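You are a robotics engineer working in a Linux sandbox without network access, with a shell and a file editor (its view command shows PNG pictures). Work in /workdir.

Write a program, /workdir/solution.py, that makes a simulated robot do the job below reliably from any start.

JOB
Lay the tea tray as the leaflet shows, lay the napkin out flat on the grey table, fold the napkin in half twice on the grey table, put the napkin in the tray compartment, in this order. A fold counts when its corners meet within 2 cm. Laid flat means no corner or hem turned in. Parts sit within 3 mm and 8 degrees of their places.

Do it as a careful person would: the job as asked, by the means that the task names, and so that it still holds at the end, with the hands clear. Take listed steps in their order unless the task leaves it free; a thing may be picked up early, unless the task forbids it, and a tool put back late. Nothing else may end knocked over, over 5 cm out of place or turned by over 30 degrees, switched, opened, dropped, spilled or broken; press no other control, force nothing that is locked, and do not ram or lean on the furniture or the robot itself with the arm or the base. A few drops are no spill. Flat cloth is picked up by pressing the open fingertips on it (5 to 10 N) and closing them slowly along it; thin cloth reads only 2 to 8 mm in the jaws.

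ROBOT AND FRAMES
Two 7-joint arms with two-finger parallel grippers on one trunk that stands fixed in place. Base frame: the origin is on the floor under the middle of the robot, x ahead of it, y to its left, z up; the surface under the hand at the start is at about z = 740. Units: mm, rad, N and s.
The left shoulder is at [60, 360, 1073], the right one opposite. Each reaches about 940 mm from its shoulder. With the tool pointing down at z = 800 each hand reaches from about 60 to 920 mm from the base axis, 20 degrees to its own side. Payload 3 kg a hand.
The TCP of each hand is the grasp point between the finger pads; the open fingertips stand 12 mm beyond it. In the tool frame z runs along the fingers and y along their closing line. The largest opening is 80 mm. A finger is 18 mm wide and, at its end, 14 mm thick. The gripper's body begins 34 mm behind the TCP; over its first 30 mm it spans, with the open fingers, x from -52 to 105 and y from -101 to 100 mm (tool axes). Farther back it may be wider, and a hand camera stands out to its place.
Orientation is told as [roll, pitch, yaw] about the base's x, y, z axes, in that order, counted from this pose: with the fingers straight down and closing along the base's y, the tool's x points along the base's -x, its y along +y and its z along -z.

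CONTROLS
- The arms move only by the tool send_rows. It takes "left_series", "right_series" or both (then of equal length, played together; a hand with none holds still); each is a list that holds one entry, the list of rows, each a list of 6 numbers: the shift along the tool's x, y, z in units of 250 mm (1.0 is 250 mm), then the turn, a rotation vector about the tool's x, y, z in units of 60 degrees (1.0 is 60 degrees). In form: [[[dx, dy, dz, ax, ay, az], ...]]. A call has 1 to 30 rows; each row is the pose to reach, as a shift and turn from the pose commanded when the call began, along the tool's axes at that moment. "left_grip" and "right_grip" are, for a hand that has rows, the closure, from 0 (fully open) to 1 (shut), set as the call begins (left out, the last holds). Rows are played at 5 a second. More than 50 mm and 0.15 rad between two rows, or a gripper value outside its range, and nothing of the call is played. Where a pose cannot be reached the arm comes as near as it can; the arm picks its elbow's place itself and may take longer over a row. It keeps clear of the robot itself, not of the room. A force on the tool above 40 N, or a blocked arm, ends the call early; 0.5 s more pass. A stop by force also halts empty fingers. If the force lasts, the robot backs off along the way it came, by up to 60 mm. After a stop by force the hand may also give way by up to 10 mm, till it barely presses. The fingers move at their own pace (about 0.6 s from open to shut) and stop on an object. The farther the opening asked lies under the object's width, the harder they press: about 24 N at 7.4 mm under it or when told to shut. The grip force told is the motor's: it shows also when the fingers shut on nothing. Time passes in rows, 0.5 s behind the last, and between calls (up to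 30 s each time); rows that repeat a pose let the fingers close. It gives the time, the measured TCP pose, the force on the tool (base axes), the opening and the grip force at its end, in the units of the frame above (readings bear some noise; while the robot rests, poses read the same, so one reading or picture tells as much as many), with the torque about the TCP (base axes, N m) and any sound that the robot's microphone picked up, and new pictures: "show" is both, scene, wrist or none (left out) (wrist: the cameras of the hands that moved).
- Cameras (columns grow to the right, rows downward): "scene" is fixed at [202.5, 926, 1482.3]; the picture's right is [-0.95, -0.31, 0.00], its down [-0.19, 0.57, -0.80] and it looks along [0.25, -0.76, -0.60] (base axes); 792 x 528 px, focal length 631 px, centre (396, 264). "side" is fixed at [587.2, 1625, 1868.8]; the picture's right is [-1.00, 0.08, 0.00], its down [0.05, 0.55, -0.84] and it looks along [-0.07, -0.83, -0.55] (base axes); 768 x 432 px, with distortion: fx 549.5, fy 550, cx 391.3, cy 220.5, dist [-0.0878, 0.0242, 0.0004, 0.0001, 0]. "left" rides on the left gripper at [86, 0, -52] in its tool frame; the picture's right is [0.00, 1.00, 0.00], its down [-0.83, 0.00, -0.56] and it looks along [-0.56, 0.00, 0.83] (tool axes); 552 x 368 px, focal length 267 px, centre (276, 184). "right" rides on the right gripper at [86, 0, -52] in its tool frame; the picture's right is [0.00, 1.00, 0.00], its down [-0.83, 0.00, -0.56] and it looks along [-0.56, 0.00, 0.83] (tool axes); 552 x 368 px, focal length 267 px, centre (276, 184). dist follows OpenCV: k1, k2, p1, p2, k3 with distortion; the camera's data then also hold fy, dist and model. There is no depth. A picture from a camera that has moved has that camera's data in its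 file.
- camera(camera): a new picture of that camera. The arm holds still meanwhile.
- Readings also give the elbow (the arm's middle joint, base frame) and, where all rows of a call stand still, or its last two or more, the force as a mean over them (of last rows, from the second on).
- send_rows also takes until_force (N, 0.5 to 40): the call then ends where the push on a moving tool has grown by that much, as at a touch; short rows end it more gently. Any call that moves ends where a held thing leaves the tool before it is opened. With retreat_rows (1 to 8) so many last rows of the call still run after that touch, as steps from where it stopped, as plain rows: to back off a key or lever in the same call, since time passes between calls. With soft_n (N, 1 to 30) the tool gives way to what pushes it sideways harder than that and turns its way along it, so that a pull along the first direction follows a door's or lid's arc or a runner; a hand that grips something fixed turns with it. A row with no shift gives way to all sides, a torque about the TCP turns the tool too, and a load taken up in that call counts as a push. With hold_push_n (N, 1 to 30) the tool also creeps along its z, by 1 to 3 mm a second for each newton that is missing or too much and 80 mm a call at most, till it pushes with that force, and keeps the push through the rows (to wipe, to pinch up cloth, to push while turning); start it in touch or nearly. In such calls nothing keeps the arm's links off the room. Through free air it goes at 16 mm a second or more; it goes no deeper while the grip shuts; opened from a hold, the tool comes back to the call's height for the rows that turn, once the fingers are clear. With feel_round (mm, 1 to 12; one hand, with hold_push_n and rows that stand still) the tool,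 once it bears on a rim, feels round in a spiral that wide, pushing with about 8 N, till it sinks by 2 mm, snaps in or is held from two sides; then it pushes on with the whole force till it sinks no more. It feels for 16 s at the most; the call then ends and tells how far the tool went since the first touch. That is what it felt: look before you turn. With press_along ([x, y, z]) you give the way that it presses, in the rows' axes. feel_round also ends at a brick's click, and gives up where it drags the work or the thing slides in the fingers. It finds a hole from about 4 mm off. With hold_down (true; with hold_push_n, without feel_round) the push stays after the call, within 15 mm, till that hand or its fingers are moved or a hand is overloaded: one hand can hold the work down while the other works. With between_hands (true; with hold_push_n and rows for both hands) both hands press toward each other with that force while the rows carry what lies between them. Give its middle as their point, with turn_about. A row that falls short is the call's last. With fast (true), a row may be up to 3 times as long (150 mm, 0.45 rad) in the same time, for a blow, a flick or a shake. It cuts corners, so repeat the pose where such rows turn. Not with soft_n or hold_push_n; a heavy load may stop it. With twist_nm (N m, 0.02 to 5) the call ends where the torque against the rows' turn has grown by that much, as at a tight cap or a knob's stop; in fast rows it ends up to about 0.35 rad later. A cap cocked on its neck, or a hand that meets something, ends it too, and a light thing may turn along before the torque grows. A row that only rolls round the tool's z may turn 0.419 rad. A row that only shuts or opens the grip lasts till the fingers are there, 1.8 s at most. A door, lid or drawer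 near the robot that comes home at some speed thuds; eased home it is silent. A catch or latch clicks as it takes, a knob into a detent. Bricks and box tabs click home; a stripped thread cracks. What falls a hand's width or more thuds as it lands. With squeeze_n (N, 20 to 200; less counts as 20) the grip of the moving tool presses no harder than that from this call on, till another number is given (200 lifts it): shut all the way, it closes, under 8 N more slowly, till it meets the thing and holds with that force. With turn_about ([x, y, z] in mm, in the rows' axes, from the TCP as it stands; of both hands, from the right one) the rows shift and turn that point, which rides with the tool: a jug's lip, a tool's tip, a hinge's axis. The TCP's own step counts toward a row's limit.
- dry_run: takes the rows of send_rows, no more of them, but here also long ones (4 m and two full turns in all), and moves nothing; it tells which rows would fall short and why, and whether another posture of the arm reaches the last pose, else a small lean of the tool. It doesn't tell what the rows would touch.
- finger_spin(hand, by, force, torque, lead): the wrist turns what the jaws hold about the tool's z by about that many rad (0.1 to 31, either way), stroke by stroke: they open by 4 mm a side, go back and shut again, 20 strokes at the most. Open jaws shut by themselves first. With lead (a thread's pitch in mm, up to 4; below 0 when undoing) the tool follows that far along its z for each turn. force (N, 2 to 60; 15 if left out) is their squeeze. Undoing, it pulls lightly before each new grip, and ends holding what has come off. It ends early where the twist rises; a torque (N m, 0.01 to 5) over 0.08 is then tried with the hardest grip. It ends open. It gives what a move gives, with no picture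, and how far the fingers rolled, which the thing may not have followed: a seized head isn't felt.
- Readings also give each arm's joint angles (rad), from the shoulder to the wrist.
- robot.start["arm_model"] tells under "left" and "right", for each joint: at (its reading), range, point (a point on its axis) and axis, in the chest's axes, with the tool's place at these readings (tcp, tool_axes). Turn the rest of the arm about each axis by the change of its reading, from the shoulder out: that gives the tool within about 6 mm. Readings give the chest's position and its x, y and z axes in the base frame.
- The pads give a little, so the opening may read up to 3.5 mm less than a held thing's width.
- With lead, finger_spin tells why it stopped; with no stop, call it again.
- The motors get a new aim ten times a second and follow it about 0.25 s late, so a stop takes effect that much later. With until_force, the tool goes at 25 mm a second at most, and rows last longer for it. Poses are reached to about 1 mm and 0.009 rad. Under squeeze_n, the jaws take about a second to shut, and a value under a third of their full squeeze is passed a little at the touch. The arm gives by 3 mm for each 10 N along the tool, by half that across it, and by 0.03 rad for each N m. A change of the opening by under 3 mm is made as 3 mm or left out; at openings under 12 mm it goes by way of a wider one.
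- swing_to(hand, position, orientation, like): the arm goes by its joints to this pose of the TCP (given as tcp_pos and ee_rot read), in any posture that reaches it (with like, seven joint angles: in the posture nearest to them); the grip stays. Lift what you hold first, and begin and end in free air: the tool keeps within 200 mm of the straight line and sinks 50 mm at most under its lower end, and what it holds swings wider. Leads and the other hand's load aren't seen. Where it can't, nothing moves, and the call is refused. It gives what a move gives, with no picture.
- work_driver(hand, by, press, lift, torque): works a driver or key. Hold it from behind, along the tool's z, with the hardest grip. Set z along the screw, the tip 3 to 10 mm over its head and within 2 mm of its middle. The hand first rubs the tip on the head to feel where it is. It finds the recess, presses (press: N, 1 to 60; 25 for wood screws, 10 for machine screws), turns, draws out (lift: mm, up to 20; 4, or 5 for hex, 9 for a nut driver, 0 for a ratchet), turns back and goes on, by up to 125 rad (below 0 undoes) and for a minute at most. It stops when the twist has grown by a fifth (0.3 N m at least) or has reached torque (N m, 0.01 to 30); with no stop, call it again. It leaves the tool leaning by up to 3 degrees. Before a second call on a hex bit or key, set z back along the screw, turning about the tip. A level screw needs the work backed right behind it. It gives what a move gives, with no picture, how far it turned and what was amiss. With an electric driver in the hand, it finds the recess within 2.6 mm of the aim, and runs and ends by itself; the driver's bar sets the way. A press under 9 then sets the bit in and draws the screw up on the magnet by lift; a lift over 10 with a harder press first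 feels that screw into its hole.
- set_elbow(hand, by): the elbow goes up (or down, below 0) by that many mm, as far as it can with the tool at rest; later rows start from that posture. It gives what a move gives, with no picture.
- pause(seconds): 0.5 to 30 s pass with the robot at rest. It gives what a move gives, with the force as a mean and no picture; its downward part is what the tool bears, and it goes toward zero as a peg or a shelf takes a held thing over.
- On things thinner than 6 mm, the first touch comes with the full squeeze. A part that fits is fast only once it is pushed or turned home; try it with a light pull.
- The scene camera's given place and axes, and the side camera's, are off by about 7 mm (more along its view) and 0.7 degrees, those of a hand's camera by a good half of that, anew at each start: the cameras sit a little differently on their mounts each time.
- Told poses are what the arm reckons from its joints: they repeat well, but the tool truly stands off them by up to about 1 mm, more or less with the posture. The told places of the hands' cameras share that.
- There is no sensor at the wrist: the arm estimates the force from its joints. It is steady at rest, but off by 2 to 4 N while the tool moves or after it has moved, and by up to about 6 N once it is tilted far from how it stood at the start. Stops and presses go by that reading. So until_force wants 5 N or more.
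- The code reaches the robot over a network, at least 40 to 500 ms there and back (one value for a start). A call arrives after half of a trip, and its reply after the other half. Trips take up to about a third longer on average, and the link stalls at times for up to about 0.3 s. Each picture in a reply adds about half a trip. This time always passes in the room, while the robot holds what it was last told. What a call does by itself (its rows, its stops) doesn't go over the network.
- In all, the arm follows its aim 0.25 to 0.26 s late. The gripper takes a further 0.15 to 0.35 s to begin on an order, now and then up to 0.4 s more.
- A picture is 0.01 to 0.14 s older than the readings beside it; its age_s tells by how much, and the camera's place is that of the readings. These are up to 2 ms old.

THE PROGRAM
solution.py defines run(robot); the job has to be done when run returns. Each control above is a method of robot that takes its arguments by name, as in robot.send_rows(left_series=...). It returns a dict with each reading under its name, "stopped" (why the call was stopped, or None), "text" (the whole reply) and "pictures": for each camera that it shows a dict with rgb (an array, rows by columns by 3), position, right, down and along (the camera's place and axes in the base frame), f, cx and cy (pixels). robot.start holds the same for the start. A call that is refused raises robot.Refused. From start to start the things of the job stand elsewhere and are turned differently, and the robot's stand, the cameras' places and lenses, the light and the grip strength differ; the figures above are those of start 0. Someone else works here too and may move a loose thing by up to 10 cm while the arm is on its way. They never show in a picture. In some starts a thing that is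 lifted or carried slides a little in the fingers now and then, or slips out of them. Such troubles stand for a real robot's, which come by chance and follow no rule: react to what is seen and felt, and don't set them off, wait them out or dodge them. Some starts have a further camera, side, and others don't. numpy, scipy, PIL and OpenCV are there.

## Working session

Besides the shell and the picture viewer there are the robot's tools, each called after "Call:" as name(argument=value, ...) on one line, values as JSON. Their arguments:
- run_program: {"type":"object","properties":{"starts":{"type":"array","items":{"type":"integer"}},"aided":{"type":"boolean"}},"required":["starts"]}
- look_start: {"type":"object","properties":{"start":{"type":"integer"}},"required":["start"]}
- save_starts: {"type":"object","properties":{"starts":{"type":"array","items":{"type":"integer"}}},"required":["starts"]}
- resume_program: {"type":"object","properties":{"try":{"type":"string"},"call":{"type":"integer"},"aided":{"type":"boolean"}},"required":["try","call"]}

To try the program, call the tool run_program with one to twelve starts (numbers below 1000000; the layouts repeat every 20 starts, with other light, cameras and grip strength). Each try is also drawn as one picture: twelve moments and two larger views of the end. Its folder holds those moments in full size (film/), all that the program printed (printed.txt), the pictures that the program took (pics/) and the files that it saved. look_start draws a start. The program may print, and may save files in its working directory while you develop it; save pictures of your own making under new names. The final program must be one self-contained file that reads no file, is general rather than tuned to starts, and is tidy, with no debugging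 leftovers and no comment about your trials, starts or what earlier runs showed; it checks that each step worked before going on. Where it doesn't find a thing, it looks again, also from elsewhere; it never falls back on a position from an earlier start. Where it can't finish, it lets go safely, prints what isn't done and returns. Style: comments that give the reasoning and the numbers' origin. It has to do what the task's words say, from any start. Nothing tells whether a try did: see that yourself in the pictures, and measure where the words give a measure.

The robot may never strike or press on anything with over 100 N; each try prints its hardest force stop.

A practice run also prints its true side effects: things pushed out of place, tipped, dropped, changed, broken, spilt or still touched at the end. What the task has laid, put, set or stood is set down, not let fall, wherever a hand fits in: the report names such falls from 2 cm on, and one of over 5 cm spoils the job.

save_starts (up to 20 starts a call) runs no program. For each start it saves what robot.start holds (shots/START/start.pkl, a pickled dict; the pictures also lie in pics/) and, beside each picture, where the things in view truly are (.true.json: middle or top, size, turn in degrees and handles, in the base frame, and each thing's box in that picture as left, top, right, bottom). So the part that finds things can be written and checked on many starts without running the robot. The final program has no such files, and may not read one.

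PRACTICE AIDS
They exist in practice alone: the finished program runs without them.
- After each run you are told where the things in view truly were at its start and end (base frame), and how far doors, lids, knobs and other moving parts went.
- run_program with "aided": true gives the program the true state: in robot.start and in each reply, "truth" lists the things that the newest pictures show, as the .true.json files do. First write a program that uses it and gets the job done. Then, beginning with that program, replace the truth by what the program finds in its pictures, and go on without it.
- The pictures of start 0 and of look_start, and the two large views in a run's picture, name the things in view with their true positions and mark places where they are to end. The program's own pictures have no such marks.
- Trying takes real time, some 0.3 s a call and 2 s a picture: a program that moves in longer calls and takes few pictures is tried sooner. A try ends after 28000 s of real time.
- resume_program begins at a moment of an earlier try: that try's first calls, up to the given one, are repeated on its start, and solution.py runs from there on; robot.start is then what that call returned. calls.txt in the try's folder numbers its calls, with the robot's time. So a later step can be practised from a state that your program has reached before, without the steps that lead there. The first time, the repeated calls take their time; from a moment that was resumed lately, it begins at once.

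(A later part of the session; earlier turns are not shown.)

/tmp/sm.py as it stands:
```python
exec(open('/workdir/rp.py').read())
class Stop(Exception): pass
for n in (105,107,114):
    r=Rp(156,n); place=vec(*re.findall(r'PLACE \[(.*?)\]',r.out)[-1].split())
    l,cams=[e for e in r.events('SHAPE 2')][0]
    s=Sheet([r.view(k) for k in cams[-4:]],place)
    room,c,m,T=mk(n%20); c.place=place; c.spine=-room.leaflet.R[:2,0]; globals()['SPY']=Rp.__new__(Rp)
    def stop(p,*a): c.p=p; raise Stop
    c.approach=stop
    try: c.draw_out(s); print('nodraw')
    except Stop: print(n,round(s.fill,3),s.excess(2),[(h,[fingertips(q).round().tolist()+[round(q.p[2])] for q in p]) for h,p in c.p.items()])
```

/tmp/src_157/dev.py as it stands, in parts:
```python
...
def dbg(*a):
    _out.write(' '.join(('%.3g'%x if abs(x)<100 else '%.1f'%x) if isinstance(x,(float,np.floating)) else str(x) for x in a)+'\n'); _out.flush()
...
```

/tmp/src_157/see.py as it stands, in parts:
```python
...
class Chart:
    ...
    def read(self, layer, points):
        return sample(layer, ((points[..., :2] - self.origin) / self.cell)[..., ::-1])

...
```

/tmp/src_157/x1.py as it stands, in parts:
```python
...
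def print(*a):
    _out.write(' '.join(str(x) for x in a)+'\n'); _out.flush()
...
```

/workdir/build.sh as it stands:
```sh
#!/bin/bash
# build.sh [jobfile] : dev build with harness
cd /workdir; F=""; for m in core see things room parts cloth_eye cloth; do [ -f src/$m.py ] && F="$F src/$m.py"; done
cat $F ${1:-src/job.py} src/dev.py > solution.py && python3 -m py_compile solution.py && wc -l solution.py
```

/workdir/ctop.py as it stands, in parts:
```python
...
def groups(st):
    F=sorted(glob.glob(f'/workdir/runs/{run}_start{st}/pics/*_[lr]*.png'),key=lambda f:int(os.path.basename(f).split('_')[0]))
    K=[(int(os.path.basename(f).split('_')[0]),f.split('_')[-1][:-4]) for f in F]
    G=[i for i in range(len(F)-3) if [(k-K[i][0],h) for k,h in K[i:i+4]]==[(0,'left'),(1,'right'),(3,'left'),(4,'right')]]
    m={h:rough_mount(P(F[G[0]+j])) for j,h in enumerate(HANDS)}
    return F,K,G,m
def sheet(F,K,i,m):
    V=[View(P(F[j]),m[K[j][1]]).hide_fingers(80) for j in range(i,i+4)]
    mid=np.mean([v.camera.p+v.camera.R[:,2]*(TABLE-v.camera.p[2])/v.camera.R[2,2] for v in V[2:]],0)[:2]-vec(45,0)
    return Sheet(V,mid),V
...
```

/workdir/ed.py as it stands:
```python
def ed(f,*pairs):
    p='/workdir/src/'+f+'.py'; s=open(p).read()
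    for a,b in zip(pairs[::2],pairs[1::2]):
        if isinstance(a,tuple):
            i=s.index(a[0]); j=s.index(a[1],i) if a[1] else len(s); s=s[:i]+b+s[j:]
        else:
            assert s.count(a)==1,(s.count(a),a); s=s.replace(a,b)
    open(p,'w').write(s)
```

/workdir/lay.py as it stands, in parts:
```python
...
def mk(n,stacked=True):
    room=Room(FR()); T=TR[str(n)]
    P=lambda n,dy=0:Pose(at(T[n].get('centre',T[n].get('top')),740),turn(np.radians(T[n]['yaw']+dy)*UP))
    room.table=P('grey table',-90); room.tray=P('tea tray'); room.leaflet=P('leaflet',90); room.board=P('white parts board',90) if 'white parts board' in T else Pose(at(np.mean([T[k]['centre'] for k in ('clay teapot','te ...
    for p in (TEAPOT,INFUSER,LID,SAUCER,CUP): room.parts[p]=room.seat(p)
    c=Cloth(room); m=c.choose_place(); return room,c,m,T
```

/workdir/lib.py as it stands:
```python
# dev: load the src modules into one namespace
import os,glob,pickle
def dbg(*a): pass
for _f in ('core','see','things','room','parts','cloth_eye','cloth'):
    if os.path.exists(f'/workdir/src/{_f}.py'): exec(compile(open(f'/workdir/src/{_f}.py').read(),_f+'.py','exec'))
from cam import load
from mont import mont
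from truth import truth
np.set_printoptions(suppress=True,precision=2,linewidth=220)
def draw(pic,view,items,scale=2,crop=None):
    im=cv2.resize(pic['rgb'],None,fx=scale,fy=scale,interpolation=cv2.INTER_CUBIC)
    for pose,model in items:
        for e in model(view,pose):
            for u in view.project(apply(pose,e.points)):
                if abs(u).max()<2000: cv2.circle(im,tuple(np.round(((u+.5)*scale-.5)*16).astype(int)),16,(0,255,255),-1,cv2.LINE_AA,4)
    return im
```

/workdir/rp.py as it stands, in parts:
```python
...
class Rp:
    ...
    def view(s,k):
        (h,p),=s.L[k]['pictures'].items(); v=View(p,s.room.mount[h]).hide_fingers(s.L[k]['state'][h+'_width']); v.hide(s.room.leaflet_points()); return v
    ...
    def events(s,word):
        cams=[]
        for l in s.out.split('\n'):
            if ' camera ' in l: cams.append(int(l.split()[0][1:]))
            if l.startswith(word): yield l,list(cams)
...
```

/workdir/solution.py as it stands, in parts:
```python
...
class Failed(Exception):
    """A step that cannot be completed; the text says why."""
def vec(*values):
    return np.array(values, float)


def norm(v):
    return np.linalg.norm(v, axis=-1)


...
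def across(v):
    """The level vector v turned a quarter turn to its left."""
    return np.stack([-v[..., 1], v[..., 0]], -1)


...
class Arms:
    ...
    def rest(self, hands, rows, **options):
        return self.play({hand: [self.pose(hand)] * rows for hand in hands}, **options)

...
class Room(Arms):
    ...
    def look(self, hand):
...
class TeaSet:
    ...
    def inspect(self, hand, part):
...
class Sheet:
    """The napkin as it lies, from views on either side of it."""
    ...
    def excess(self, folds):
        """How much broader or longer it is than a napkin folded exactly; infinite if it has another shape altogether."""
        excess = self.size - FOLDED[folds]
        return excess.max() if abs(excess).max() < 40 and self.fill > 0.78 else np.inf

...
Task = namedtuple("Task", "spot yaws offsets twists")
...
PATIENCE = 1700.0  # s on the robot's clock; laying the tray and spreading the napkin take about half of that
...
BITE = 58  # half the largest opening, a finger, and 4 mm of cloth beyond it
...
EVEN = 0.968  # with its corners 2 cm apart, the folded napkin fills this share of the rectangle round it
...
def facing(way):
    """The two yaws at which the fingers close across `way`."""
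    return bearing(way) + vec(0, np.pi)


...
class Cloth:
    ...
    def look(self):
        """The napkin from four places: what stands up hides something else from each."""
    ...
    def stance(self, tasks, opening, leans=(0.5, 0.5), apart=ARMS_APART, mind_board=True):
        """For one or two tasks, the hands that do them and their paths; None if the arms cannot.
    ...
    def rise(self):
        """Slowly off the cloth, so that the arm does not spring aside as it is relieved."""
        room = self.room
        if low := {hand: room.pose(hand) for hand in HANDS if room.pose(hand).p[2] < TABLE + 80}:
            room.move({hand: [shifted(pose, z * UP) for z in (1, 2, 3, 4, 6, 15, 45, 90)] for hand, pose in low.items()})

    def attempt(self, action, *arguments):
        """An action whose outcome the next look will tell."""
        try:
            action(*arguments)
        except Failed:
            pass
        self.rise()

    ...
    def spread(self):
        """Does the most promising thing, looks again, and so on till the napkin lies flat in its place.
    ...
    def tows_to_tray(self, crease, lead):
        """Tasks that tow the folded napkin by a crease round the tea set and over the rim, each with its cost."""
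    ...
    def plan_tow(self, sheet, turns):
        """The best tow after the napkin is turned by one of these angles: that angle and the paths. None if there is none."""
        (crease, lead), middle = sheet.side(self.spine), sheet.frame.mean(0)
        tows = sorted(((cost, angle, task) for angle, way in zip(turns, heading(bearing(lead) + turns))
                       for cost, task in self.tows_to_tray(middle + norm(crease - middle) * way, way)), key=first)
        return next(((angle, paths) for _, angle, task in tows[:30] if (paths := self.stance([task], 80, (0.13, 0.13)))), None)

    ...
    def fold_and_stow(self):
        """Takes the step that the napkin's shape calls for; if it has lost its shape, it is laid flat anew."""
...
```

View /workdir/v/a.jpg

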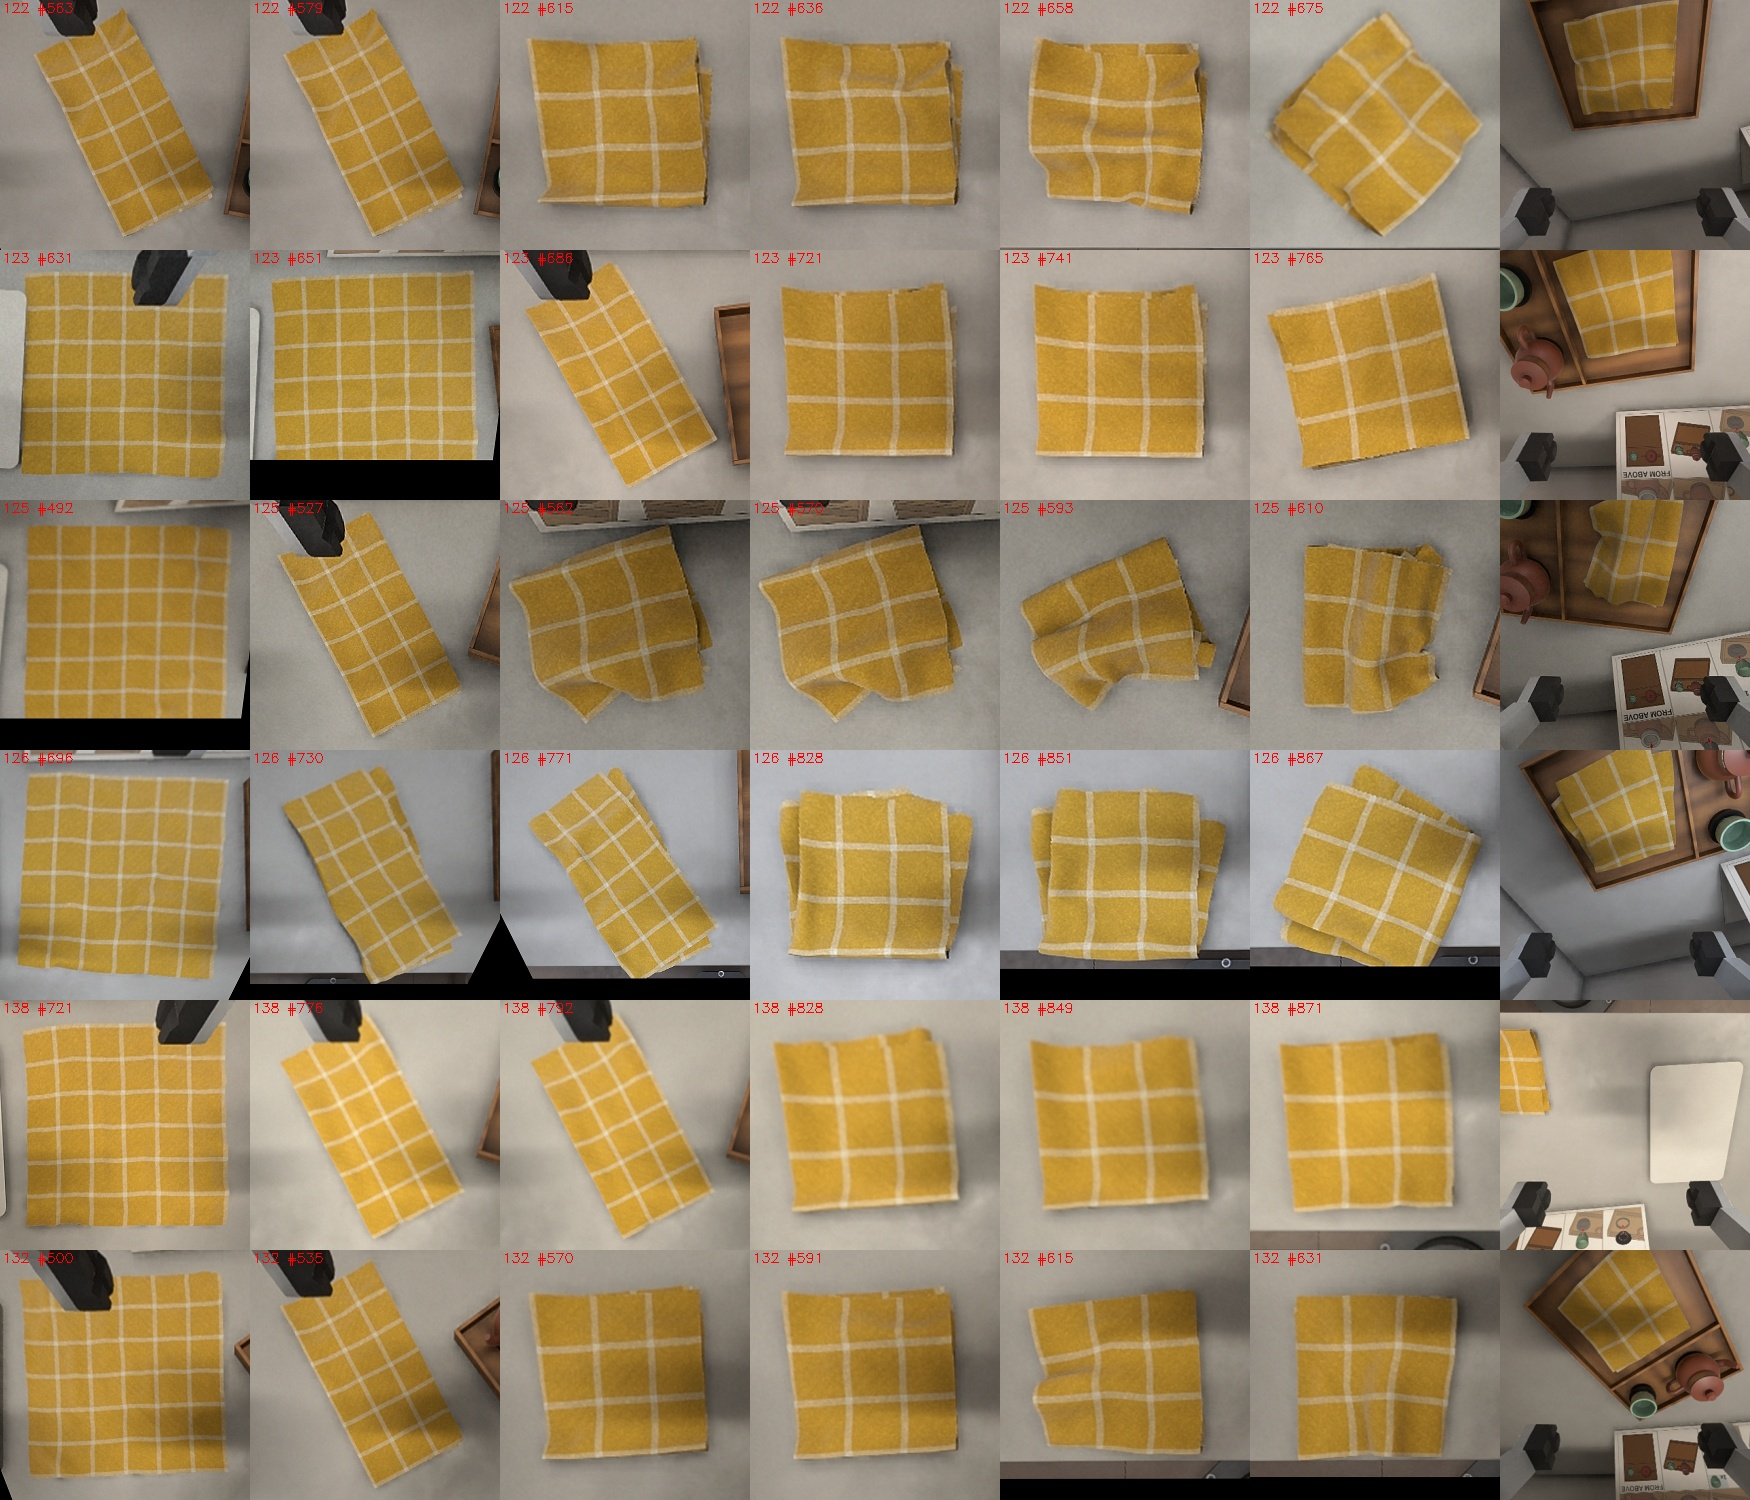

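```bash
cd /workdir; for s in 105 107 108 111 114 117; do echo "== $s"; awk '/^FOLD 2/{f=1} f' runs/156_start$s/out.txt | grep -a -v "^#" | cut -c1-260 | head -9; done; grep -n "def pic" -A14 src/dev.py | cut -c1-260; sed -n '525,545p' runs/157_start125/calls.txt
```

```text
== 105
FOLD 2 lean [np.float64(0.36), np.float64(0.0)] len 141
  #526 swing_to {'hand': 'right', 'like': [np.float64(0.14133271367979852), 0.3, 0.0, 2.0, 0.0, 0.8, np.float64(0.1413327136797984)]}  R[552.2,-290.3,1089.1][0.0,0.6,0.0] w80.1 F[-0.2,-3.6,-0.6] t912.0   rt1421 cpu1.5
  #527 swing_to {'hand': 'left', 'like': [np.float64(0.514447917069919), 0.3, 0.0, 2.0, 0.0, 0.8, np.float64(-0.5638228237033727)]}  L[439.7,145.7,890.5][0.0,-0.36,-1.08] w80.1 F[-0.3,1.9,-1.4] t914.9   rt1424 
  #528 send_rows   L[440.1,144.9,840.2][0.0,-0.36,-1.08] w80.1 F[-1.6,1.8,-1.1] t916.4   rt1426 
  #529 swing_to REFUSED it found no way there; nothing moved
  #530 send_rows   R[508.8,18.2,837.0][-0.0,0.01,2.07] w80.1 F[-2.6,-0.9,0.2] t921.5   rt1431 
  #531 send_rows {'right_grip': 0.4625, 'left_grip': 0.4625}  L[439.9,145.3,760.8][0.0,-0.36,-1.08] w42.9 F[-0.9,1.2,-1.4] R[508.0,18.5,757.6][0.0,-0.0,2.06] w42.9 F[-2.2,-0.2,-0.4] t924.4   rt1435 
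  #532 send_rows {'right_grip': 0.4625, 'left_grip': 0.4625}  L[440.2,145.6,760.5][0.0,-0.36,-1.08] w42.9 F[-0.51,1.48,-1.5] R[508.1,18.4,757.8][0.0,-0.0,2.06] w42.9 F[-1.8,-0.28,-0.62] t925.7   rt1439 
  #533 send_rows   L[439.9,144.8,756.0][0.0,-0.36,-1.08] w42.9 F[0.0,2.6,4.5] R[508.6,18.5,754.3][-0.0,-0.0,2.06] w42.9 F[-2.9,1.5,3.5] t927.2   rt1445 
== 107
FOLD 2 lean [np.float64(0.36), np.float64(0.0)] len 139
  #492 swing_to {'hand': 'right', 'like': [np.float64(0.14133271367979852), 0.3, 0.0, 2.0, 0.0, 0.8, np.float64(0.1413327136797984)]}  R[552.1,-289.8,1089.1][-0.0,0.59,-0.0] w80.0 F[-1.4,1.3,-0.5] t876.3   rt1546 cpu5.6
  #493 swing_to {'hand': 'left', 'like': [np.float64(0.2214677464925512), 0.3, 0.0, 2.0, 0.0, 0.8, np.float64(-0.9525003991396941)]}  L[434.2,276.2,890.5][0.0,-0.36,-1.17] w80.0 F[1.7,0.9,0.6] t879.5   rt1550 
  #494 send_rows   L[433.4,275.7,840.6][0.0,-0.36,-1.18] w80.0 F[0.3,1.2,1.9] t881.1   rt1551 
  #495 swing_to {'hand': 'right', 'like': [np.float64(0.8667234483404771), 0.3, 0.0, 2.0, 0.0, 0.8, np.float64(-1.1009010596170707)]}  R[488.9,144.5,890.1][-0.0,-0.0,1.96] w80.0 F[0.3,1.9,-0.3] t884.4   rt1554 
  #496 send_rows   R[488.8,143.9,838.4][0.0,0.0,1.97] w80.0 F[0.5,1.7,0.6] t886.0   rt1556 
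  #497 send_rows {'right_grip': 0.4625, 'left_grip': 0.4625}  L[433.3,274.9,760.2][0.0,-0.36,-1.17] w43.0 F[0.4,1.5,0.0] R[488.5,145.2,757.8][0.0,0.0,1.96] w43.0 F[-0.3,2.3,0.4] t887.9   rt1560 
  #498 send_rows {'right_grip': 0.4625, 'left_grip': 0.4625}  L[433.3,275.2,760.2][0.0,-0.36,-1.17] w43.0 F[0.52,1.55,-0.21] R[488.5,145.1,757.8][0.0,0.0,1.96] w43.0 F[-0.2,2.28,-0.04] t889.3   rt1565 
  #499 send_rows   L[434.1,276.1,755.8][-0.0,-0.36,-1.18] w42.9 F[-0.2,1.2,6.2] R[489.1,145.9,754.2][0.0,0.0,1.96] w43.0 F[-1.0,1.0,4.7] t890.8   rt1571 
== 108
FOLD 2 lean [np.float64(0.28), np.float64(0.0)] len 142
  #513 swing_to {'hand': 'right', 'like': [np.float64(0.14133271367979852), 0.3, 0.0, 2.0, 0.0, 0.8, np.float64(0.1413327136797984)]}  R[551.7,-290.2,1089.0][-0.0,0.59,-0.0] w79.7 F[-1.0,1.0,-2.8] t782.3   rt1233 cpu1.8
  #514 swing_to {'hand': 'left', 'like': [np.float64(0.6231378391710701), 0.3, 0.0, 2.0, 0.0, 0.8, np.float64(-0.5316128184016363)]}  L[456.4,75.4,890.0][-0.0,-0.28,-1.15] w80.0 F[0.4,-0.5,0.9] t785.0   rt1235 
  #515 send_rows   L[456.0,75.6,841.1][-0.0,-0.28,-1.16] w80.0 F[1.2,0.6,2.0] t786.4   rt1236 
  #516 swing_to {'hand': 'right', 'like': [np.float64(0.5883022021450687), 0.3, 0.0, 2.0, 0.0, 0.8, np.float64(-1.3985397938720183)]}  R[515.0,-56.4,889.8][0.0,0.0,1.98] w79.7 F[0.8,0.0,0.1] t789.2   rt1238 
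  #517 send_rows   R[514.4,-57.1,839.1][0.0,0.0,1.99] w79.7 F[0.3,0.4,-0.7] t790.5   rt1238 
  #518 send_rows {'right_grip': 0.4625, 'left_grip': 0.4625}  L[456.0,74.5,760.7][0.01,-0.28,-1.16] w43.0 F[0.0,-0.1,2.5] R[514.3,-56.2,757.4][0.0,0.0,1.99] w42.6 F[-0.2,0.6,-0.6] t792.3   rt1241 
  #519 send_rows {'right_grip': 0.4625, 'left_grip': 0.4625}  L[456.2,74.7,760.6][0.01,-0.28,-1.16] w43.0 F[0.07,-0.5,2.11] R[514.4,-56.4,757.4][0.0,0.0,1.99] w42.6 F[0.08,0.34,-1.24] t793.5   rt1244 
  #520 send_rows   L[457.3,75.7,756.0][0.0,-0.28,-1.16] w42.9 F[1.9,-0.2,8.2] R[514.9,-56.0,755.1][-0.0,0.0,1.99] w42.6 F[-0.7,-1.9,7.8] t794.8   rt1249 
== 111
FOLD 2 lean [np.float64(0.36), np.float64(0.0)] len 140
  #561 swing_to {'hand': 'right', 'like': [np.float64(0.14133271367979852), 0.3, 0.0, 2.0, 0.0, 0.8, np.float64(0.1413327136797984)]}  R[552.0,-290.7,1088.9][-0.0,0.6,0.0] w80.0 F[-0.3,0.7,0.6] t1054.3   rt1861 cpu1.2
  #562 swing_to {'hand': 'left', 'like': [np.float64(0.3182912272935453), 0.3, 0.0, 2.0, 0.0, 0.8, np.float64(-0.7591787600522676)]}  L[495.0,216.3,890.3][-0.0,-0.36,-1.08] w79.8 F[1.2,1.3,0.4] t1057.4   rt1865 
  #563 send_rows   L[495.7,216.6,840.4][-0.0,-0.36,-1.08] w79.8 F[1.3,0.9,0.4] t1059.0   rt1867 
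  #564 swing_to REFUSED it found no way there; nothing moved
  #565 send_rows   R[563.2,90.7,838.0][0.0,0.0,2.06] w80.0 F[0.6,0.1,-1.1] t1064.4   rt1874 
  #566 send_rows {'right_grip': 0.4625, 'left_grip': 0.4625}  L[496.0,216.4,760.2][0.01,-0.36,-1.08] w42.8 F[0.9,-0.1,0.0] R[563.9,90.7,759.0][-0.01,-0.0,2.07] w43.0 F[1.3,-1.3,0.4] t1066.4   rt1878 
  #567 send_rows {'right_grip': 0.4625, 'left_grip': 0.4625}  L[496.1,216.7,760.5][0.01,-0.36,-1.08] w42.8 F[0.75,0.23,0.0] R[563.7,90.4,758.8][-0.0,-0.0,2.07] w43.0 F[1.01,-0.99,0.09] t1067.8   rt1883 
  #568 send_rows   L[495.6,216.6,756.0][0.0,-0.36,-1.08] w42.8 F[0.6,-0.4,4.2] R[563.7,90.6,754.0][0.0,0.0,2.07] w43.0 F[1.7,-0.6,6.1] t1069.5   rt1890 
== 114
FOLD 2 lean [np.float64(0.36), np.float64(0.0)] len 140
  #478 swing_to {'hand': 'right', 'like': [np.float64(0.14133271367979852), 0.3, 0.0, 2.0, 0.0, 0.8, np.float64(0.1413327136797984)]}  R[552.1,-290.5,1089.2][0.0,0.59,0.0] w80.0 F[-1.0,2.6,-1.2] t766.3   rt1236 cpu1.6
  #479 swing_to {'hand': 'left', 'like': [np.float64(0.43751120049661696), 0.3, 0.0, 2.0, 0.0, 0.8, np.float64(-0.654427204144454)]}  L[484.6,161.5,889.8][-0.0,-0.36,-1.09] w80.0 F[0.1,0.3,-1.2] t769.0   rt1238 
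  #480 send_rows   L[484.2,162.2,840.3][0.0,-0.35,-1.09] w80.0 F[0.0,0.1,-1.1] t770.5   rt1239 
  #481 swing_to REFUSED it found no way there; nothing moved
  #482 send_rows   R[549.2,33.7,837.6][0.0,0.0,2.05] w80.0 F[-2.6,-0.9,1.4] t775.2   rt1243 
  #483 send_rows {'right_grip': 0.4625, 'left_grip': 0.4625}  L[484.8,159.7,760.1][0.0,-0.36,-1.09] w43.0 F[0.0,0.4,-0.3] R[550.6,34.2,758.0][0.0,0.0,2.05] w43.0 F[-2.4,0.0,2.7] t777.0   rt1246 
  #484 send_rows {'right_grip': 0.4625, 'left_grip': 0.4625}  L[485.0,160.2,760.1][0.0,-0.36,-1.09] w43.0 F[1.2,0.92,-0.75] R[550.6,34.3,758.2][0.0,0.0,2.05] w43.0 F[-2.38,0.21,2.1] t778.1   rt1250 
  #485 send_rows   L[484.7,162.6,756.0][0.0,-0.36,-1.1] w43.0 F[0.1,0.4,4.2] R[551.2,35.1,754.3][-0.0,0.0,2.05] w43.0 F[-0.8,-0.5,6.7] t779.5   rt1255 
== 117
FOLD 2 lean [np.float64(0.28), np.float64(0.0)] len 140
  #456 swing_to {'hand': 'right', 'like': [np.float64(0.14133271367979852), 0.3, 0.0, 2.0, 0.0, 0.8, np.float64(0.1413327136797984)]}  R[551.7,-290.0,1088.5][0.0,0.6,-0.0] w79.5 F[-1.8,1.9,0.8] t777.9   rt1342 cpu1.5
  #457 swing_to {'hand': 'left', 'like': [np.float64(0.6687007308646502), 0.3, 0.0, 2.0, 0.0, 0.8, np.float64(-0.48889859296546256)]}  L[435.8,63.4,889.8][-0.0,-0.28,-1.16] w80.0 F[-1.2,-3.6,-0.5] t780.7   rt1345 
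  #458 send_rows   L[434.8,63.8,841.0][0.0,-0.28,-1.15] w80.0 F[-1.4,-1.9,0.7] t782.2   rt1348 
  #459 swing_to REFUSED it found no way there; nothing moved
  #460 send_rows   R[492.8,-66.1,838.8][-0.01,0.0,1.99] w79.5 F[-1.2,0.0,0.4] t787.2   rt1354 
  #461 send_rows {'right_grip': 0.4625, 'left_grip': 0.4625}  L[435.7,64.1,759.8][0.0,-0.28,-1.16] w43.0 F[-0.8,-2.4,0.8] R[492.4,-67.7,756.9][0.0,-0.0,1.98] w42.5 F[0.5,0.5,1.1] t789.7   rt1359 
  #462 send_rows {'right_grip': 0.4625, 'left_grip': 0.4625}  L[435.2,63.8,760.0][0.0,-0.28,-1.16] w43.0 F[-0.72,-2.05,0.9] R[492.4,-68.0,757.2][0.0,0.0,1.98] w42.5 F[0.17,0.51,1.04] t791.0   rt1363 
  #463 send_rows   L[435.1,63.7,755.8][0.0,-0.28,-1.16] w43.0 F[-2.2,-1.4,6.2] R[493.3,-67.1,754.0][0.0,0.0,1.98] w42.5 F[-1.1,0.4,4.7] t792.5   rt1369 
81:def pic(room,h,tag):
82-    if not SPY.truth or 'lead' not in SPY.__dict__: return ''
83-    SPY.tag=tag; room.robot.camera(camera=h); SPY.tag=''
84-    return 'PIC %s w %s %s'%(tag,room.width(h),rel())
85-def shut(room,paths,spot,lead):
86-    SPY.lead=lead; [pic(room,h,'shut') for h in paths]
87-    d=(np.array(SPY.truth['napkin']['own_corners'])-SPY.last)[:,:2] if SPY.truth else np.zeros((4,2))
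88-    dbg('SHUT0',((SPY.last[:,:2]-fingertips(min((room.pose(h) for h in paths),key=lambda p:norm(p.p-SPY.last.mean(0)))))@lead).round().astype(int).tolist()) if SPY.truth else 0
89-    return 'SHUT %s off %s w %s draw %s lat %s'%([h[0] for h in paths],[round(float((fingertips(room.pose(h))-spot)@lead),1) for h in paths],[room.width(h) for h in paths],(d@lead).round().astype(int).tolist(),(d@across(lead)).round().astype(int).tolist())
525 871.7 s send_rows
526 873.0 s send_rows
527 876.2 s send_rows
528 877.4 s send_rows
529 878.5 s send_rows
530 881.2 s send_rows
531 882.8 s send_rows
532 884.3 s send_rows
533 887.0 s send_rows
534 889.2 s send_rows
535 890.3 s send_rows
536 892.4 s swing_to
537 895.1 s swing_to
538 895.3 s camera
539 895.5 s camera
540 897.5 s send_rows
541 897.6 s camera
542 897.9 s camera
543 900.6 s swing_to
544 902.7 s swing_to
545 904.2 s send_rows
```

```bash
cd /workdir; cat > /tmp/fl.py <<'E'
import sys; sys.argv=['x','157']
exec(open('/workdir/ctop.py').read().split("if __name__")[0])
def f(st):
    F,K,G,m=groups(st); o=st
    for i in G[-6:]:
        try: s,V=sheet(F,K,i,m); o+=' #%d%s%.3f@%s'%(K[i][0],s.size.round().astype(int),s.fill,s.middle.round().astype(int))
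        except Failed: o+=' -'
    return o
with Pool(2) as p: print(*p.map(f,'122 123 125 126 130 132 136 138 139'.split()),sep='\n')
E
python3 /tmp/fl.py
```

```text
122 #563[165 328]0.957@[523  52] #579[166 327]0.957@[523  52] #615[167 167]0.951@[478  84] #636[165 167]0.962@[470  86] #658[160 171]0.919@[410  85] #675[161 171]0.940@[410  86]
123 #631[328 328]0.973@[483 175] #651[326 328]0.974@[504 147] #686[165 333]0.960@[491 109] #721[166 167]0.973@[441  95] #741[165 167]0.980@[434  95] #765[165 167]0.982@[434  94]
125 #492[319 329]0.966@[507 115] #527[160 323]0.974@[485  80] #562[156 168]0.889@[596  58] #570[157 168]0.891@[596  58] #593[141 156]0.837@[510  24] #610[136 165]0.872@[500  29]
126 #696[321 324]0.958@[491 129] #730[172 327]0.927@[443 124] #771[173 331]0.900@[430 113] #828[172 193]0.870@[422  61] #851[174 194]0.861@[361  59] #867[174 194]0.854@[357  57]
130 #882[326 327]0.984@[500 113] #916[165 329]0.977@[474  85] #957[164 165]0.981@[441  55] #978[163 165]0.968@[435  55] #1000[151 163]0.944@[345  49] #1017[158 163]0.925@[340  52]
132 #500[323 328]0.970@[527 252] #535[164 328]0.983@[504 203] #570[167 168]0.964@[457 205] #591[168 168]0.956@[450 207] #615[166 166]0.890@[371 202] #631[164 165]0.920@[370 209]
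136 #899[323 328]0.968@[483  41] #933[167 331]0.949@[458   7] #969[158 169]0.968@[411  -2] #989[158 169]0.965@[405   0] #996[158 168]0.967@[406   0] #1013[165 165]0.965@[406   1]
138 #721[321 328]0.975@[522 116] #776[163 328]0.960@[514  49] #792[163 328]0.961@[514  49] #828[161 175]0.951@[474  22] #849[162 171]0.954@[467  23] #871[161 174]0.956@[389  14]
139 #435[322 329]0.970@[534 165] #470[166 327]0.963@[509 124] #509[163 168]0.969@[465 103] #530[163 168]0.977@[458 104] #537[163 168]0.976@[458 104] #554[168 169]0.953@[457 104]
```

```bash
cd /workdir; for s in 105 107 108 111 114 117; do echo "== $s"; awk '/^FOLD 2/{f=1} f' runs/156_start$s/out.txt | grep -a "^PIC\|^SHUT" | cut -c1-200 | head -5; done; grep -n "def rel" -A6 src/dev.py | cut -c1-260; for s in 123 125; do tail -n 125 runs/157_start$s/calls.txt | awk '{printf "%s:%.1f%s ", $1, $2-p, substr($4,1,2); p=$2}'; echo; done; sed -n '/def pulls/,/def spread/p' src/cloth.py | head -75
```

```text
== 105
SHUT0 [162, -162, -160, 138]
SHUT ['r', 'l'] off [1.2, 1.3] w [2.4, 2.4] draw [-22, 20, 24, -20] lat [2, -3, -2, -1]
PIC lift w 2.4 REL1 [21, 1] [-7, 7]
PIC hang w 2.4 HANG [175, 173, 162, 149]
PIC down w 2.4 REL back [5, 9, 1, -15] side [-2, -7, 1, 8] max 29 top 775 open 0.24
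== 107
SHUT0 [164, -159, -160, 159]
SHUT ['r', 'l'] off [1.0, 0.9] w [2.9, 2.8] draw [-25, 22, 25, -25] lat [2, -3, -1, -1]
PIC lift w 2.9 REL1 [6, 5] [-3, 9]
PIC hang w 2.9 HANG [171, 166, 158, 155]
PIC down w 2.9 REL back [11, 10, 7, -29] side [1, -3, 5, -3] max 40 top 775 open 0.23
== 108
SHUT0 [167, -158, -160, 161]
SHUT ['r', 'l'] off [1.1, 1.3] w [2.9, 2.9] draw [-33, 26, 27, -28] lat [6, 3, 0, 1]
PIC lift w 2.9 REL1 [0, 0] [2, 3]
PIC hang w 2.9 HANG [166, 164, 160, 160]
PIC down w 2.9 REL back [2, 4, 3, -10] side [-2, -3, 2, 3] max 16 top 776 open 0.23
== 111
SHUT0 [163, -159, -158, 161]
SHUT ['r', 'l'] off [1.4, 1.1] w [2.5, 2.9] draw [-26, 21, 24, -26] lat [4, 0, 0, -1]
PIC lift w 2.5 REL1 [1, 0] [-4, 5]
PIC hang w 2.5 HANG [166, 161, 155, 161]
PIC down w 2.5 REL back [1, 1, 6, -8] side [0, -1, -1, 2] max 14 top 776 open 0.22
== 114
SHUT0 [165, -160, -161, 160]
SHUT ['r', 'l'] off [0.4, 1.4] w [2.7, 2.5] draw [-29, 20, 24, -29] lat [6, -5, -1, 3]
PIC lift w 2.7 REL1 [5, -1] [-5, 7]
PIC hang w 2.7 HANG [169, 172, 161, 156]
PIC down w 2.7 REL back [4, 10, 2, -14] side [0, -8, 2, 5] max 27 top 776 open 0.23
== 117
SHUT0 [162, -159, -163, 159]
SHUT ['r', 'l'] off [1.2, 1.8] w [2.8, 2.8] draw [-28, 26, 30, -28] lat [4, 4, 3, 0]
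PIC lift w 2.8 REL1 [2, 4] [-1, 6]
PIC hang w 2.8 HANG [167, 165, 159, 157]
PIC down w 2.8 REL back [3, 3, 4, -10] side [-5, -3, 5, 3] max 15 top 777 open 0.23
76:def rel():
77-    c=np.array(SPY.truth['napkin']['own_corners']); lead=SPY.lead; d=c[:,:2]-c[:,:2].mean(0); D=norm(c[:,None]-c)
78-    if D.max()>250: return 'REL1 %s %s'%tuple((vec(-lead,across(lead))@(c[a]-c[b])[:2]).round().astype(int).tolist() for a,b in(((1,0),(2,3)) if D[0,1]<D[0,3] else ((3,0),(2,1))))
79-    if c[:,2].mean()>760 or SPY.truth['napkin']['top_z']>870: return 'HANG %s'%(SPY.truth['napkin']['top_z']-c[:,2]).astype(int).tolist()
80-    return 'REL back %s side %s max %.0f top %.0f open %s'%((-d@lead).round().astype(int).tolist(),(d@across(lead)).round().astype(int).tolist(),D.max(),SPY.truth['napkin']['top_z'],SPY.truth['napkin']['lies_open'])
81-def pic(room,h,tag):
82-    if not SPY.truth or 'lead' not in SPY.__dict__: return ''
619:979.5se 620:2.7sw 621:2.5sw 622:1.3se 623:1.8se 624:4.0se 625:2.2se 626:1.3se 627:1.8sw 628:2.0sw 629:2.0se 630:0.1ca 631:0.1ca 632:2.0se 633:0.0ca 634:0.2ca 635:2.7sw 636:2.8sw 637:1.4se 638:5.0se 639:1.8se 640:1.1se 641:1.4se 642:1.2se 643:1.6se 644:1.5se 645:1.6se 646:1.8se 647:1.2se 648:2.1se 649:1.6se 650:1.0se 651:2.0se 652:0.9se 653:2.0se 654:6.6se 655:1.0se 656:2.3se 657:3.0se 658:2.0se 659:2.6sw 660:1.3se 661:3.3sw 662:2.0sw 663:0.1ca 664:0.1ca 665:1.8se 666:0.1ca 667:0.1ca 668:2.4se 669:2.7sw 670:1.4se 671:1.6sw 672:1.4se 673:1.8se 674:1.5se 675:1.2se 676:6.2se 677:2.1se 678:1.6se 679:1.7sw 680:1.6se 681:1.6sw 682:2.3sw 683:0.1ca 684:0.1ca 685:2.0se 686:0.0ca 687:0.1ca 688:2.7sw 689:2.4sw 690:0.1ca 691:0.1ca 692:1.8se 693:0.1ca 694:0.1ca 695:3.3se 696:2.1sw 697:1.4se 698:1.8se 699:1.2se 700:1.1se 701:3.6se 702:2.2se 703:1.0se 704:4.0sw 705:2.2sw 706:0.1ca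 707:0.1ca 708:2.6se 709:0.1ca 710:0.1ca 711:2.6se 712:3.1sw 713:1.3se 714:1.8se 715:1.2se 716:1.2se 717:5.7se 718:1.5se 719:0.8se 720:6.6se 721:0.9se 722:1.6se 723:1.4se 724:2.4se 725:2.9se 726:1.0se 727:2.6sw 728:2.8sw 729:0.1ca 730:3.4se 731:0.1ca 732:2.6sw 733:0.1ca 734:0.1ca 735:2.3se 736:0.1ca 737:3.0se 738:0.1ca 739:1.9se 740:0.0ca 741:3.1se 742:0.1ca 743:2.7sw 
479:789.9ca 480:0.2ca 481:3.3sw 482:2.8sw 483:1.5se 484:6.0se 485:1.9se 486:1.2se 487:1.6se 488:1.2se 489:2.2se 490:1.7se 491:1.8se 492:1.9se 493:1.2se 494:2.8se 495:1.6se 496:1.1se 497:1.8se 498:1.2se 499:3.1se 500:1.2se 501:1.2se 502:3.4se 503:2.4sw 504:1.9se 505:1.5se 506:5.9sw 507:2.1sw 508:0.2ca 509:0.2ca 510:2.1se 511:0.2ca 512:0.2ca 513:3.0sw 514:2.5sw 515:0.1ca 516:0.3ca 517:1.9se 518:0.1ca 519:0.3ca 520:2.9sw 521:2.0sw 522:1.5se 523:1.9se 524:1.5se 525:1.2se 526:1.3se 527:3.2se 528:1.2se 529:1.1se 530:2.7se 531:1.6se 532:1.5se 533:2.7se 534:2.2se 535:1.1se 536:2.1sw 537:2.7sw 538:0.2ca 539:0.2ca 540:2.0se 541:0.1ca 542:0.3ca 543:2.7sw 544:2.1sw 545:1.5se 546:1.9se 547:1.4se 548:1.3se 549:2.4se 550:2.5se 551:2.3sw 552:1.0se 553:3.6sw 554:0.2ca 555:0.2ca 556:2.1se 557:0.2ca 558:0.2ca 559:2.2sw 560:4.4sw 561:1.5se 562:1.8se 563:1.5se 564:1.2se 565:5.9se 566:1.0se 567:0.9se 568:6.7se 569:1.0se 570:1.7se 571:1.4se 572:3.1se 573:2.2se 574:1.0se 575:4.1sw 576:2.3se 577:0.2ca 578:3.6se 579:0.1ca 580:4.1se 581:0.2ca 582:0.2ca 583:2.5se 584:0.1ca 585:3.2se 586:0.1ca 587:2.1se 588:0.1ca 589:3.2se 590:0.1ca 591:3.7sw 592:1.5se 593:2.8sw 594:1.8se 595:4.5se 596:0.9se 597:2.2se 598:0.9se 599:1.8sw 600:0.2ca 601:3.5se 602:0.2ca 603:2.6sw 
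    def pulls(self, sheet):
        """Ways to pull one or two corners toward their places: see spread()."""
        tips, inward, sure = map(np.array, zip(*sheet.handles))
        wanted = self.place + DIAGONALS * NAPKIN / 2 - tips
        # A corner is pulled outward, to within 50 degrees: dragged more sideways, it goes under the rest.
        outward = bearing(tips - sheet.middle)
        ways = heading(outward + np.clip(wrap(bearing(wanted) - outward), -0.9, 0.9))
        buried = sure * np.maximum(165 - norm(tips - sheet.middle), 0)  # close to the heap, it would be covered next
        steps = ways * np.clip(np.sum(wanted * ways, 1), buried, 100)[:, None]
        for which in [*itertools.combinations(range(4), 1), *itertools.combinations(range(4), 2)]:
            which = list(which)
            for share in (1, 0.5):
                shifts, gain = np.zeros((4, 2)), 0
                shifts[which] = share * steps[which]
                if len(which) == 2:
                    (a, b), (new_a, new_b) = tips[which], (tips + shifts)[which]
                    now, then, along = norm(b - a), norm(new_b - new_a), unit(new_b - new_a)
                    # Less cloth lies between corners that are only folds, and a taut diagonal draws up a ridge.
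                    doubt = np.sum(1 - sure[which])
                    full = NAPKIN * 2 ** 0.5 - 10 - 35 * doubt if which[1] - which[0] == 2 else NAPKIN + 6 - 20 * doubt
                    span = min(max(then, now + 30), now + 150, max(full, now))
                    slack = abs(span - then) / 2
                    slide = np.clip((wanted - shifts)[which].mean(0) @ along, -slack, slack)
                    shifts[which] += along * (slide + vec(-0.5, 0.5) * (span - then))[:, None]
                    gain = span - now
                gain += 0.3 * np.sum(norm(wanted) - norm(wanted - shifts)) + 5 * share * buried[which].sum()
                new = tips + shifts
                twists = wrap(bearing(unit(np.roll(new, 1, 0) - new) + unit(np.roll(new, -1, 0) - new)) - bearing(inward))
                twists = np.clip(twists, -norm(shifts) / 70, norm(shifts) / 70)
                yield gain, self.drag, tuple(which), [stroke(sheet.foothold(tips[k]), shifts[k], twist=twists[k]) for k in which], 0

    def tows(self, sheet):
        """Ways to draw it back from the table's edge by its far part: see spread()."""
        far, way = sheet.tips[[0, 3]], vec(np.clip(self.place[0] + NAPKIN / 2 - sheet.outline[:, 0].max(), 20, 200), 0)
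        for inset in (0, 0.25, 0.5):
            spots = far + inset * (sheet.middle - far)
            for held in (spots, [spots.mean(0)]):
                yield 50 + 5 * way[0] + len(held) - inset, self.drag, "tow", [stroke(sheet.foothold(spot), way) for spot in held], 0

    def remedies(self, sheet, flaws, stalled):
        """Ways to mend the worst flaw of each corner and side: see spread().

        Pictures hardly tell a pleat from a flap on top or one beneath, so the remedies for all three take turns.
        """
        table = self.room.table
        if abs(sheet.skew) > SKEW:
            ends = sheet.tips[int(sheet.skew > 0)::2]
            for insets in ((20, 20), (60, 60), (100, 100), (190, 40), (40, 190)):
                yield min(abs(sheet.skew), 20) - sum(insets) / 200, self.drag, "square", [
                    stroke(sheet.foothold(end - inset * way), way * min(abs(sheet.skew) / 4 + 3, 14))
                    for end, way, inset in zip(ends, unit(ends - ends[::-1]), insets)], 0
        for part in range(8):
            own = [flaw for flaw in flaws if round(bearing(flaw.spot - sheet.middle) / (np.pi / 4)) % 8 == part]
            if not own:
                continue
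            most = max(flaw.width for flaw in own)
            # Where a pleat is deepest it may cover the hem, and the finger would pin it; then its shallower end has to do.
            for share, depth in ((1, 12), (0.65, 3), (0.35, 3)) if most > 5 else ():
                _, width, spot, outward = min(own, key=lambda flaw: abs(flaw.width - share * most))
                ends = spot, spot - (NAPKIN - width) * outward
                yield 10 * share + most / 2, self.drag, ("pleat", abs(outward).argmax(), share), [
                    stroke(sheet.foothold(end, depth), way * outward * np.clip(width / 2 + 5, 5, 25)) for end, way in zip(ends, (1, -1))], 0
            hem, _, spot, outward = max(own, key=first)
            way = unit(spot - sheet.middle)
            # A hem turned in by a whole pitch looks right, but the corners at its ends do not.
            sure = max(corner.sure for corner, diagonal in zip(sheet.handles, DIAGONALS) if diagonal @ heading(part * np.pi / 4) > 0.5)
            hem = max(hem, (1 - sure) * min(most, 40) * (stalled > 2))
            if hem <= 7:
                continue
            yield 15 + hem / 2, self.skim, part, [stroke(sheet.foothold(spot - 40 * outward), 70 * outward, facing(outward), height=3)], 0
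            yield 8 + hem / 2, self.tweak, part, [stroke(sheet.foothold(spot, 28), 0 * way, facing(way))], PINCH_OPENING
            if most > 15:
                _, _, edge, normal = max(own, key=lambda flaw: flaw.width)
                peel = Task(sheet.foothold(edge, 28), facing(across(normal)), PEELING @ vec(at(-normal, 0), UP), np.zeros(len(PEELING)))
                yield hem / 2 + min(most, 40) / 3, self.unfurl, part, [peel], PINCH_OPENING
```

```bash
cd /workdir; python3 - <<'E'
from ed import ed
ed('cloth','''        room.rest(paths, 3, opening=60)
        for remedy, fill in ((self.knock_up, 1), (self.draw_out, EVEN)):
            self.rise()
            sheet = self.look()
            dbg("FILL", sheet.fill, sheet.size)
            if sheet.excess(2) < np.inf and sheet.fill < fill:
                remedy(sheet)
''','''        room.rest(paths, 3, opening=60)

    def true_up(self, sheet):
        """Brings the plies of the folded napkin into line, and gives it as it then lies."""
        for remedy, fill in ((self.knock_up, 1), (self.draw_out, EVEN)):
            dbg("FILL", sheet.fill, sheet.size)
            if ASKEW < sheet.fill < fill:
                self.attempt(remedy, sheet)
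                sheet = self.look()
        return sheet
''',
'''        if paths := self.stance([Task(crease - BITE * lead, facing(across(lead)), offsets, np.zeros(len(offsets)))], 80, (0.13, 0.13)):
''','''        paths = self.stance([Task(crease - BITE * lead, facing(across(lead)), offsets, np.zeros(len(offsets)))], 80, (0.13, 0.13))
        # The way into the tray has to stay open from there; the napkin runs on by 10 mm as the pinch is spread.
        if paths and self.plan_tow(sheet, SWIVELS, norm(offsets[-1]) + 10):
''',
'''    def plan_tow(self, sheet, turns):
        """The best tow after the napkin is turned by one of these angles: that angle and the paths. None if there is none."""
''','''    def plan_tow(self, sheet, turns, ahead=0.0):
        """The best tow once the napkin is moved `ahead` and turned by one of these angles: that angle and the paths, or None."""
''',
'''self.tows_to_tray(middle + norm(crease - middle) * way, way)''','''self.tows_to_tray(middle + ahead * lead + norm(crease - middle) * way, way)''',
'''self.plan_tow(sheet, np.arange(0, 2.5, 0.3))''','''self.plan_tow(sheet, SWIVELS)''',
'''SQUEEZED = 138''','''ASKEW = 0.93  # with less than this they are some 4 cm apart, and only folding anew mends that
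SWIVELS = np.arange(0, 2.5, 0.3)  # turns on the table that may point its spine toward the tray
SQUEEZED = 138''',
'''PATIENCE = 1700.0  # s on the robot's clock; laying the tray and spreading the napkin take about half of that''',
'''PATIENCE = 1450.0  # s on the robot's clock; after that, no more is done to spread the napkin''',
'''            sheet = self.look()
            folds = next(''','''            sheet, before = self.look(), folds
            folds = next(''',
'''            if folds and (sheet.excess(folds) > 20 or (folds == 2 and sheet.fill < EVEN - 0.02)):
                self.doubts[folds] = f"the corners of fold {folds} seem over 2 cm apart"
''','''            if before < 2 and sheet.fill < ASKEW and self.room.reading["clock"] < PATIENCE:
                folds = 0
            if folds and (sheet.excess(folds) > 20 or sheet.fill < ASKEW):
                self.doubts[folds] = f"the corners of fold {folds} seem over 2 cm apart"
            if before < folds == 2:
                sheet = self.true_up(sheet)
''')
E
./build.sh; python3 /tmp/sm.py | cut -c1-90
cat > /tmp/sm2.py <<'E'
exec(open('/workdir/rp.py').read())
r=Rp(156,114); place=vec(*re.findall(r'PLACE \[(.*?)\]',r.out)[-1].split())
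S1,S2=[Sheet([r.view(k) for k in next(r.events(w))[1][-4:]],place) for w in ('SHAPE 1','SHAPE 2')]
room,c,m,T=mk(14); c.place=place; room.reading={'clock':900}; globals()['SPY']=Rp.__new__(Rp)
import copy; B=copy.copy(S1); B.fill=.9
L=iter([B,S1]+[S2]*9); c.look=lambda:next(L); c.spread=lambda:print('spread'); c.first_fold=lambda s:print('fold1'); c.rise=lambda:0; c.stowed=lambda:True
def ap(p,o):
    import inspect; print([f.function for f in inspect.stack()[1:4]]); raise Failed('x')
c.approach=ap; c.fold_and_stow(); print(c.doubts)
E
python3 /tmp/sm2.py | cut -c1-100; python3 final.py; cp solution.py /tmp/clean_158.py
```

```text
2326 solution.py
105 0.947 6.1011810302734375 [('left', [[403.0, 57.0, 754], [403.0, 57.0, 779], [381.0, 56
nodraw
114 0.962 6.1950836181640625 [('right', [[442.0, 85.0, 754], [442.0, 85.0, 779], [419.0, 8
spread
fold1
spread
fold1
['second_fold', 'attempt', 'fold_and_stow']
['knock_up', 'attempt', 'true_up']
['pinch', 'haul', 'draw_out']
['drag', 'attempt', 'stow']
['pinch', 'haul', 'stow']
{}
2193 lines; unused: [] long: 0
```

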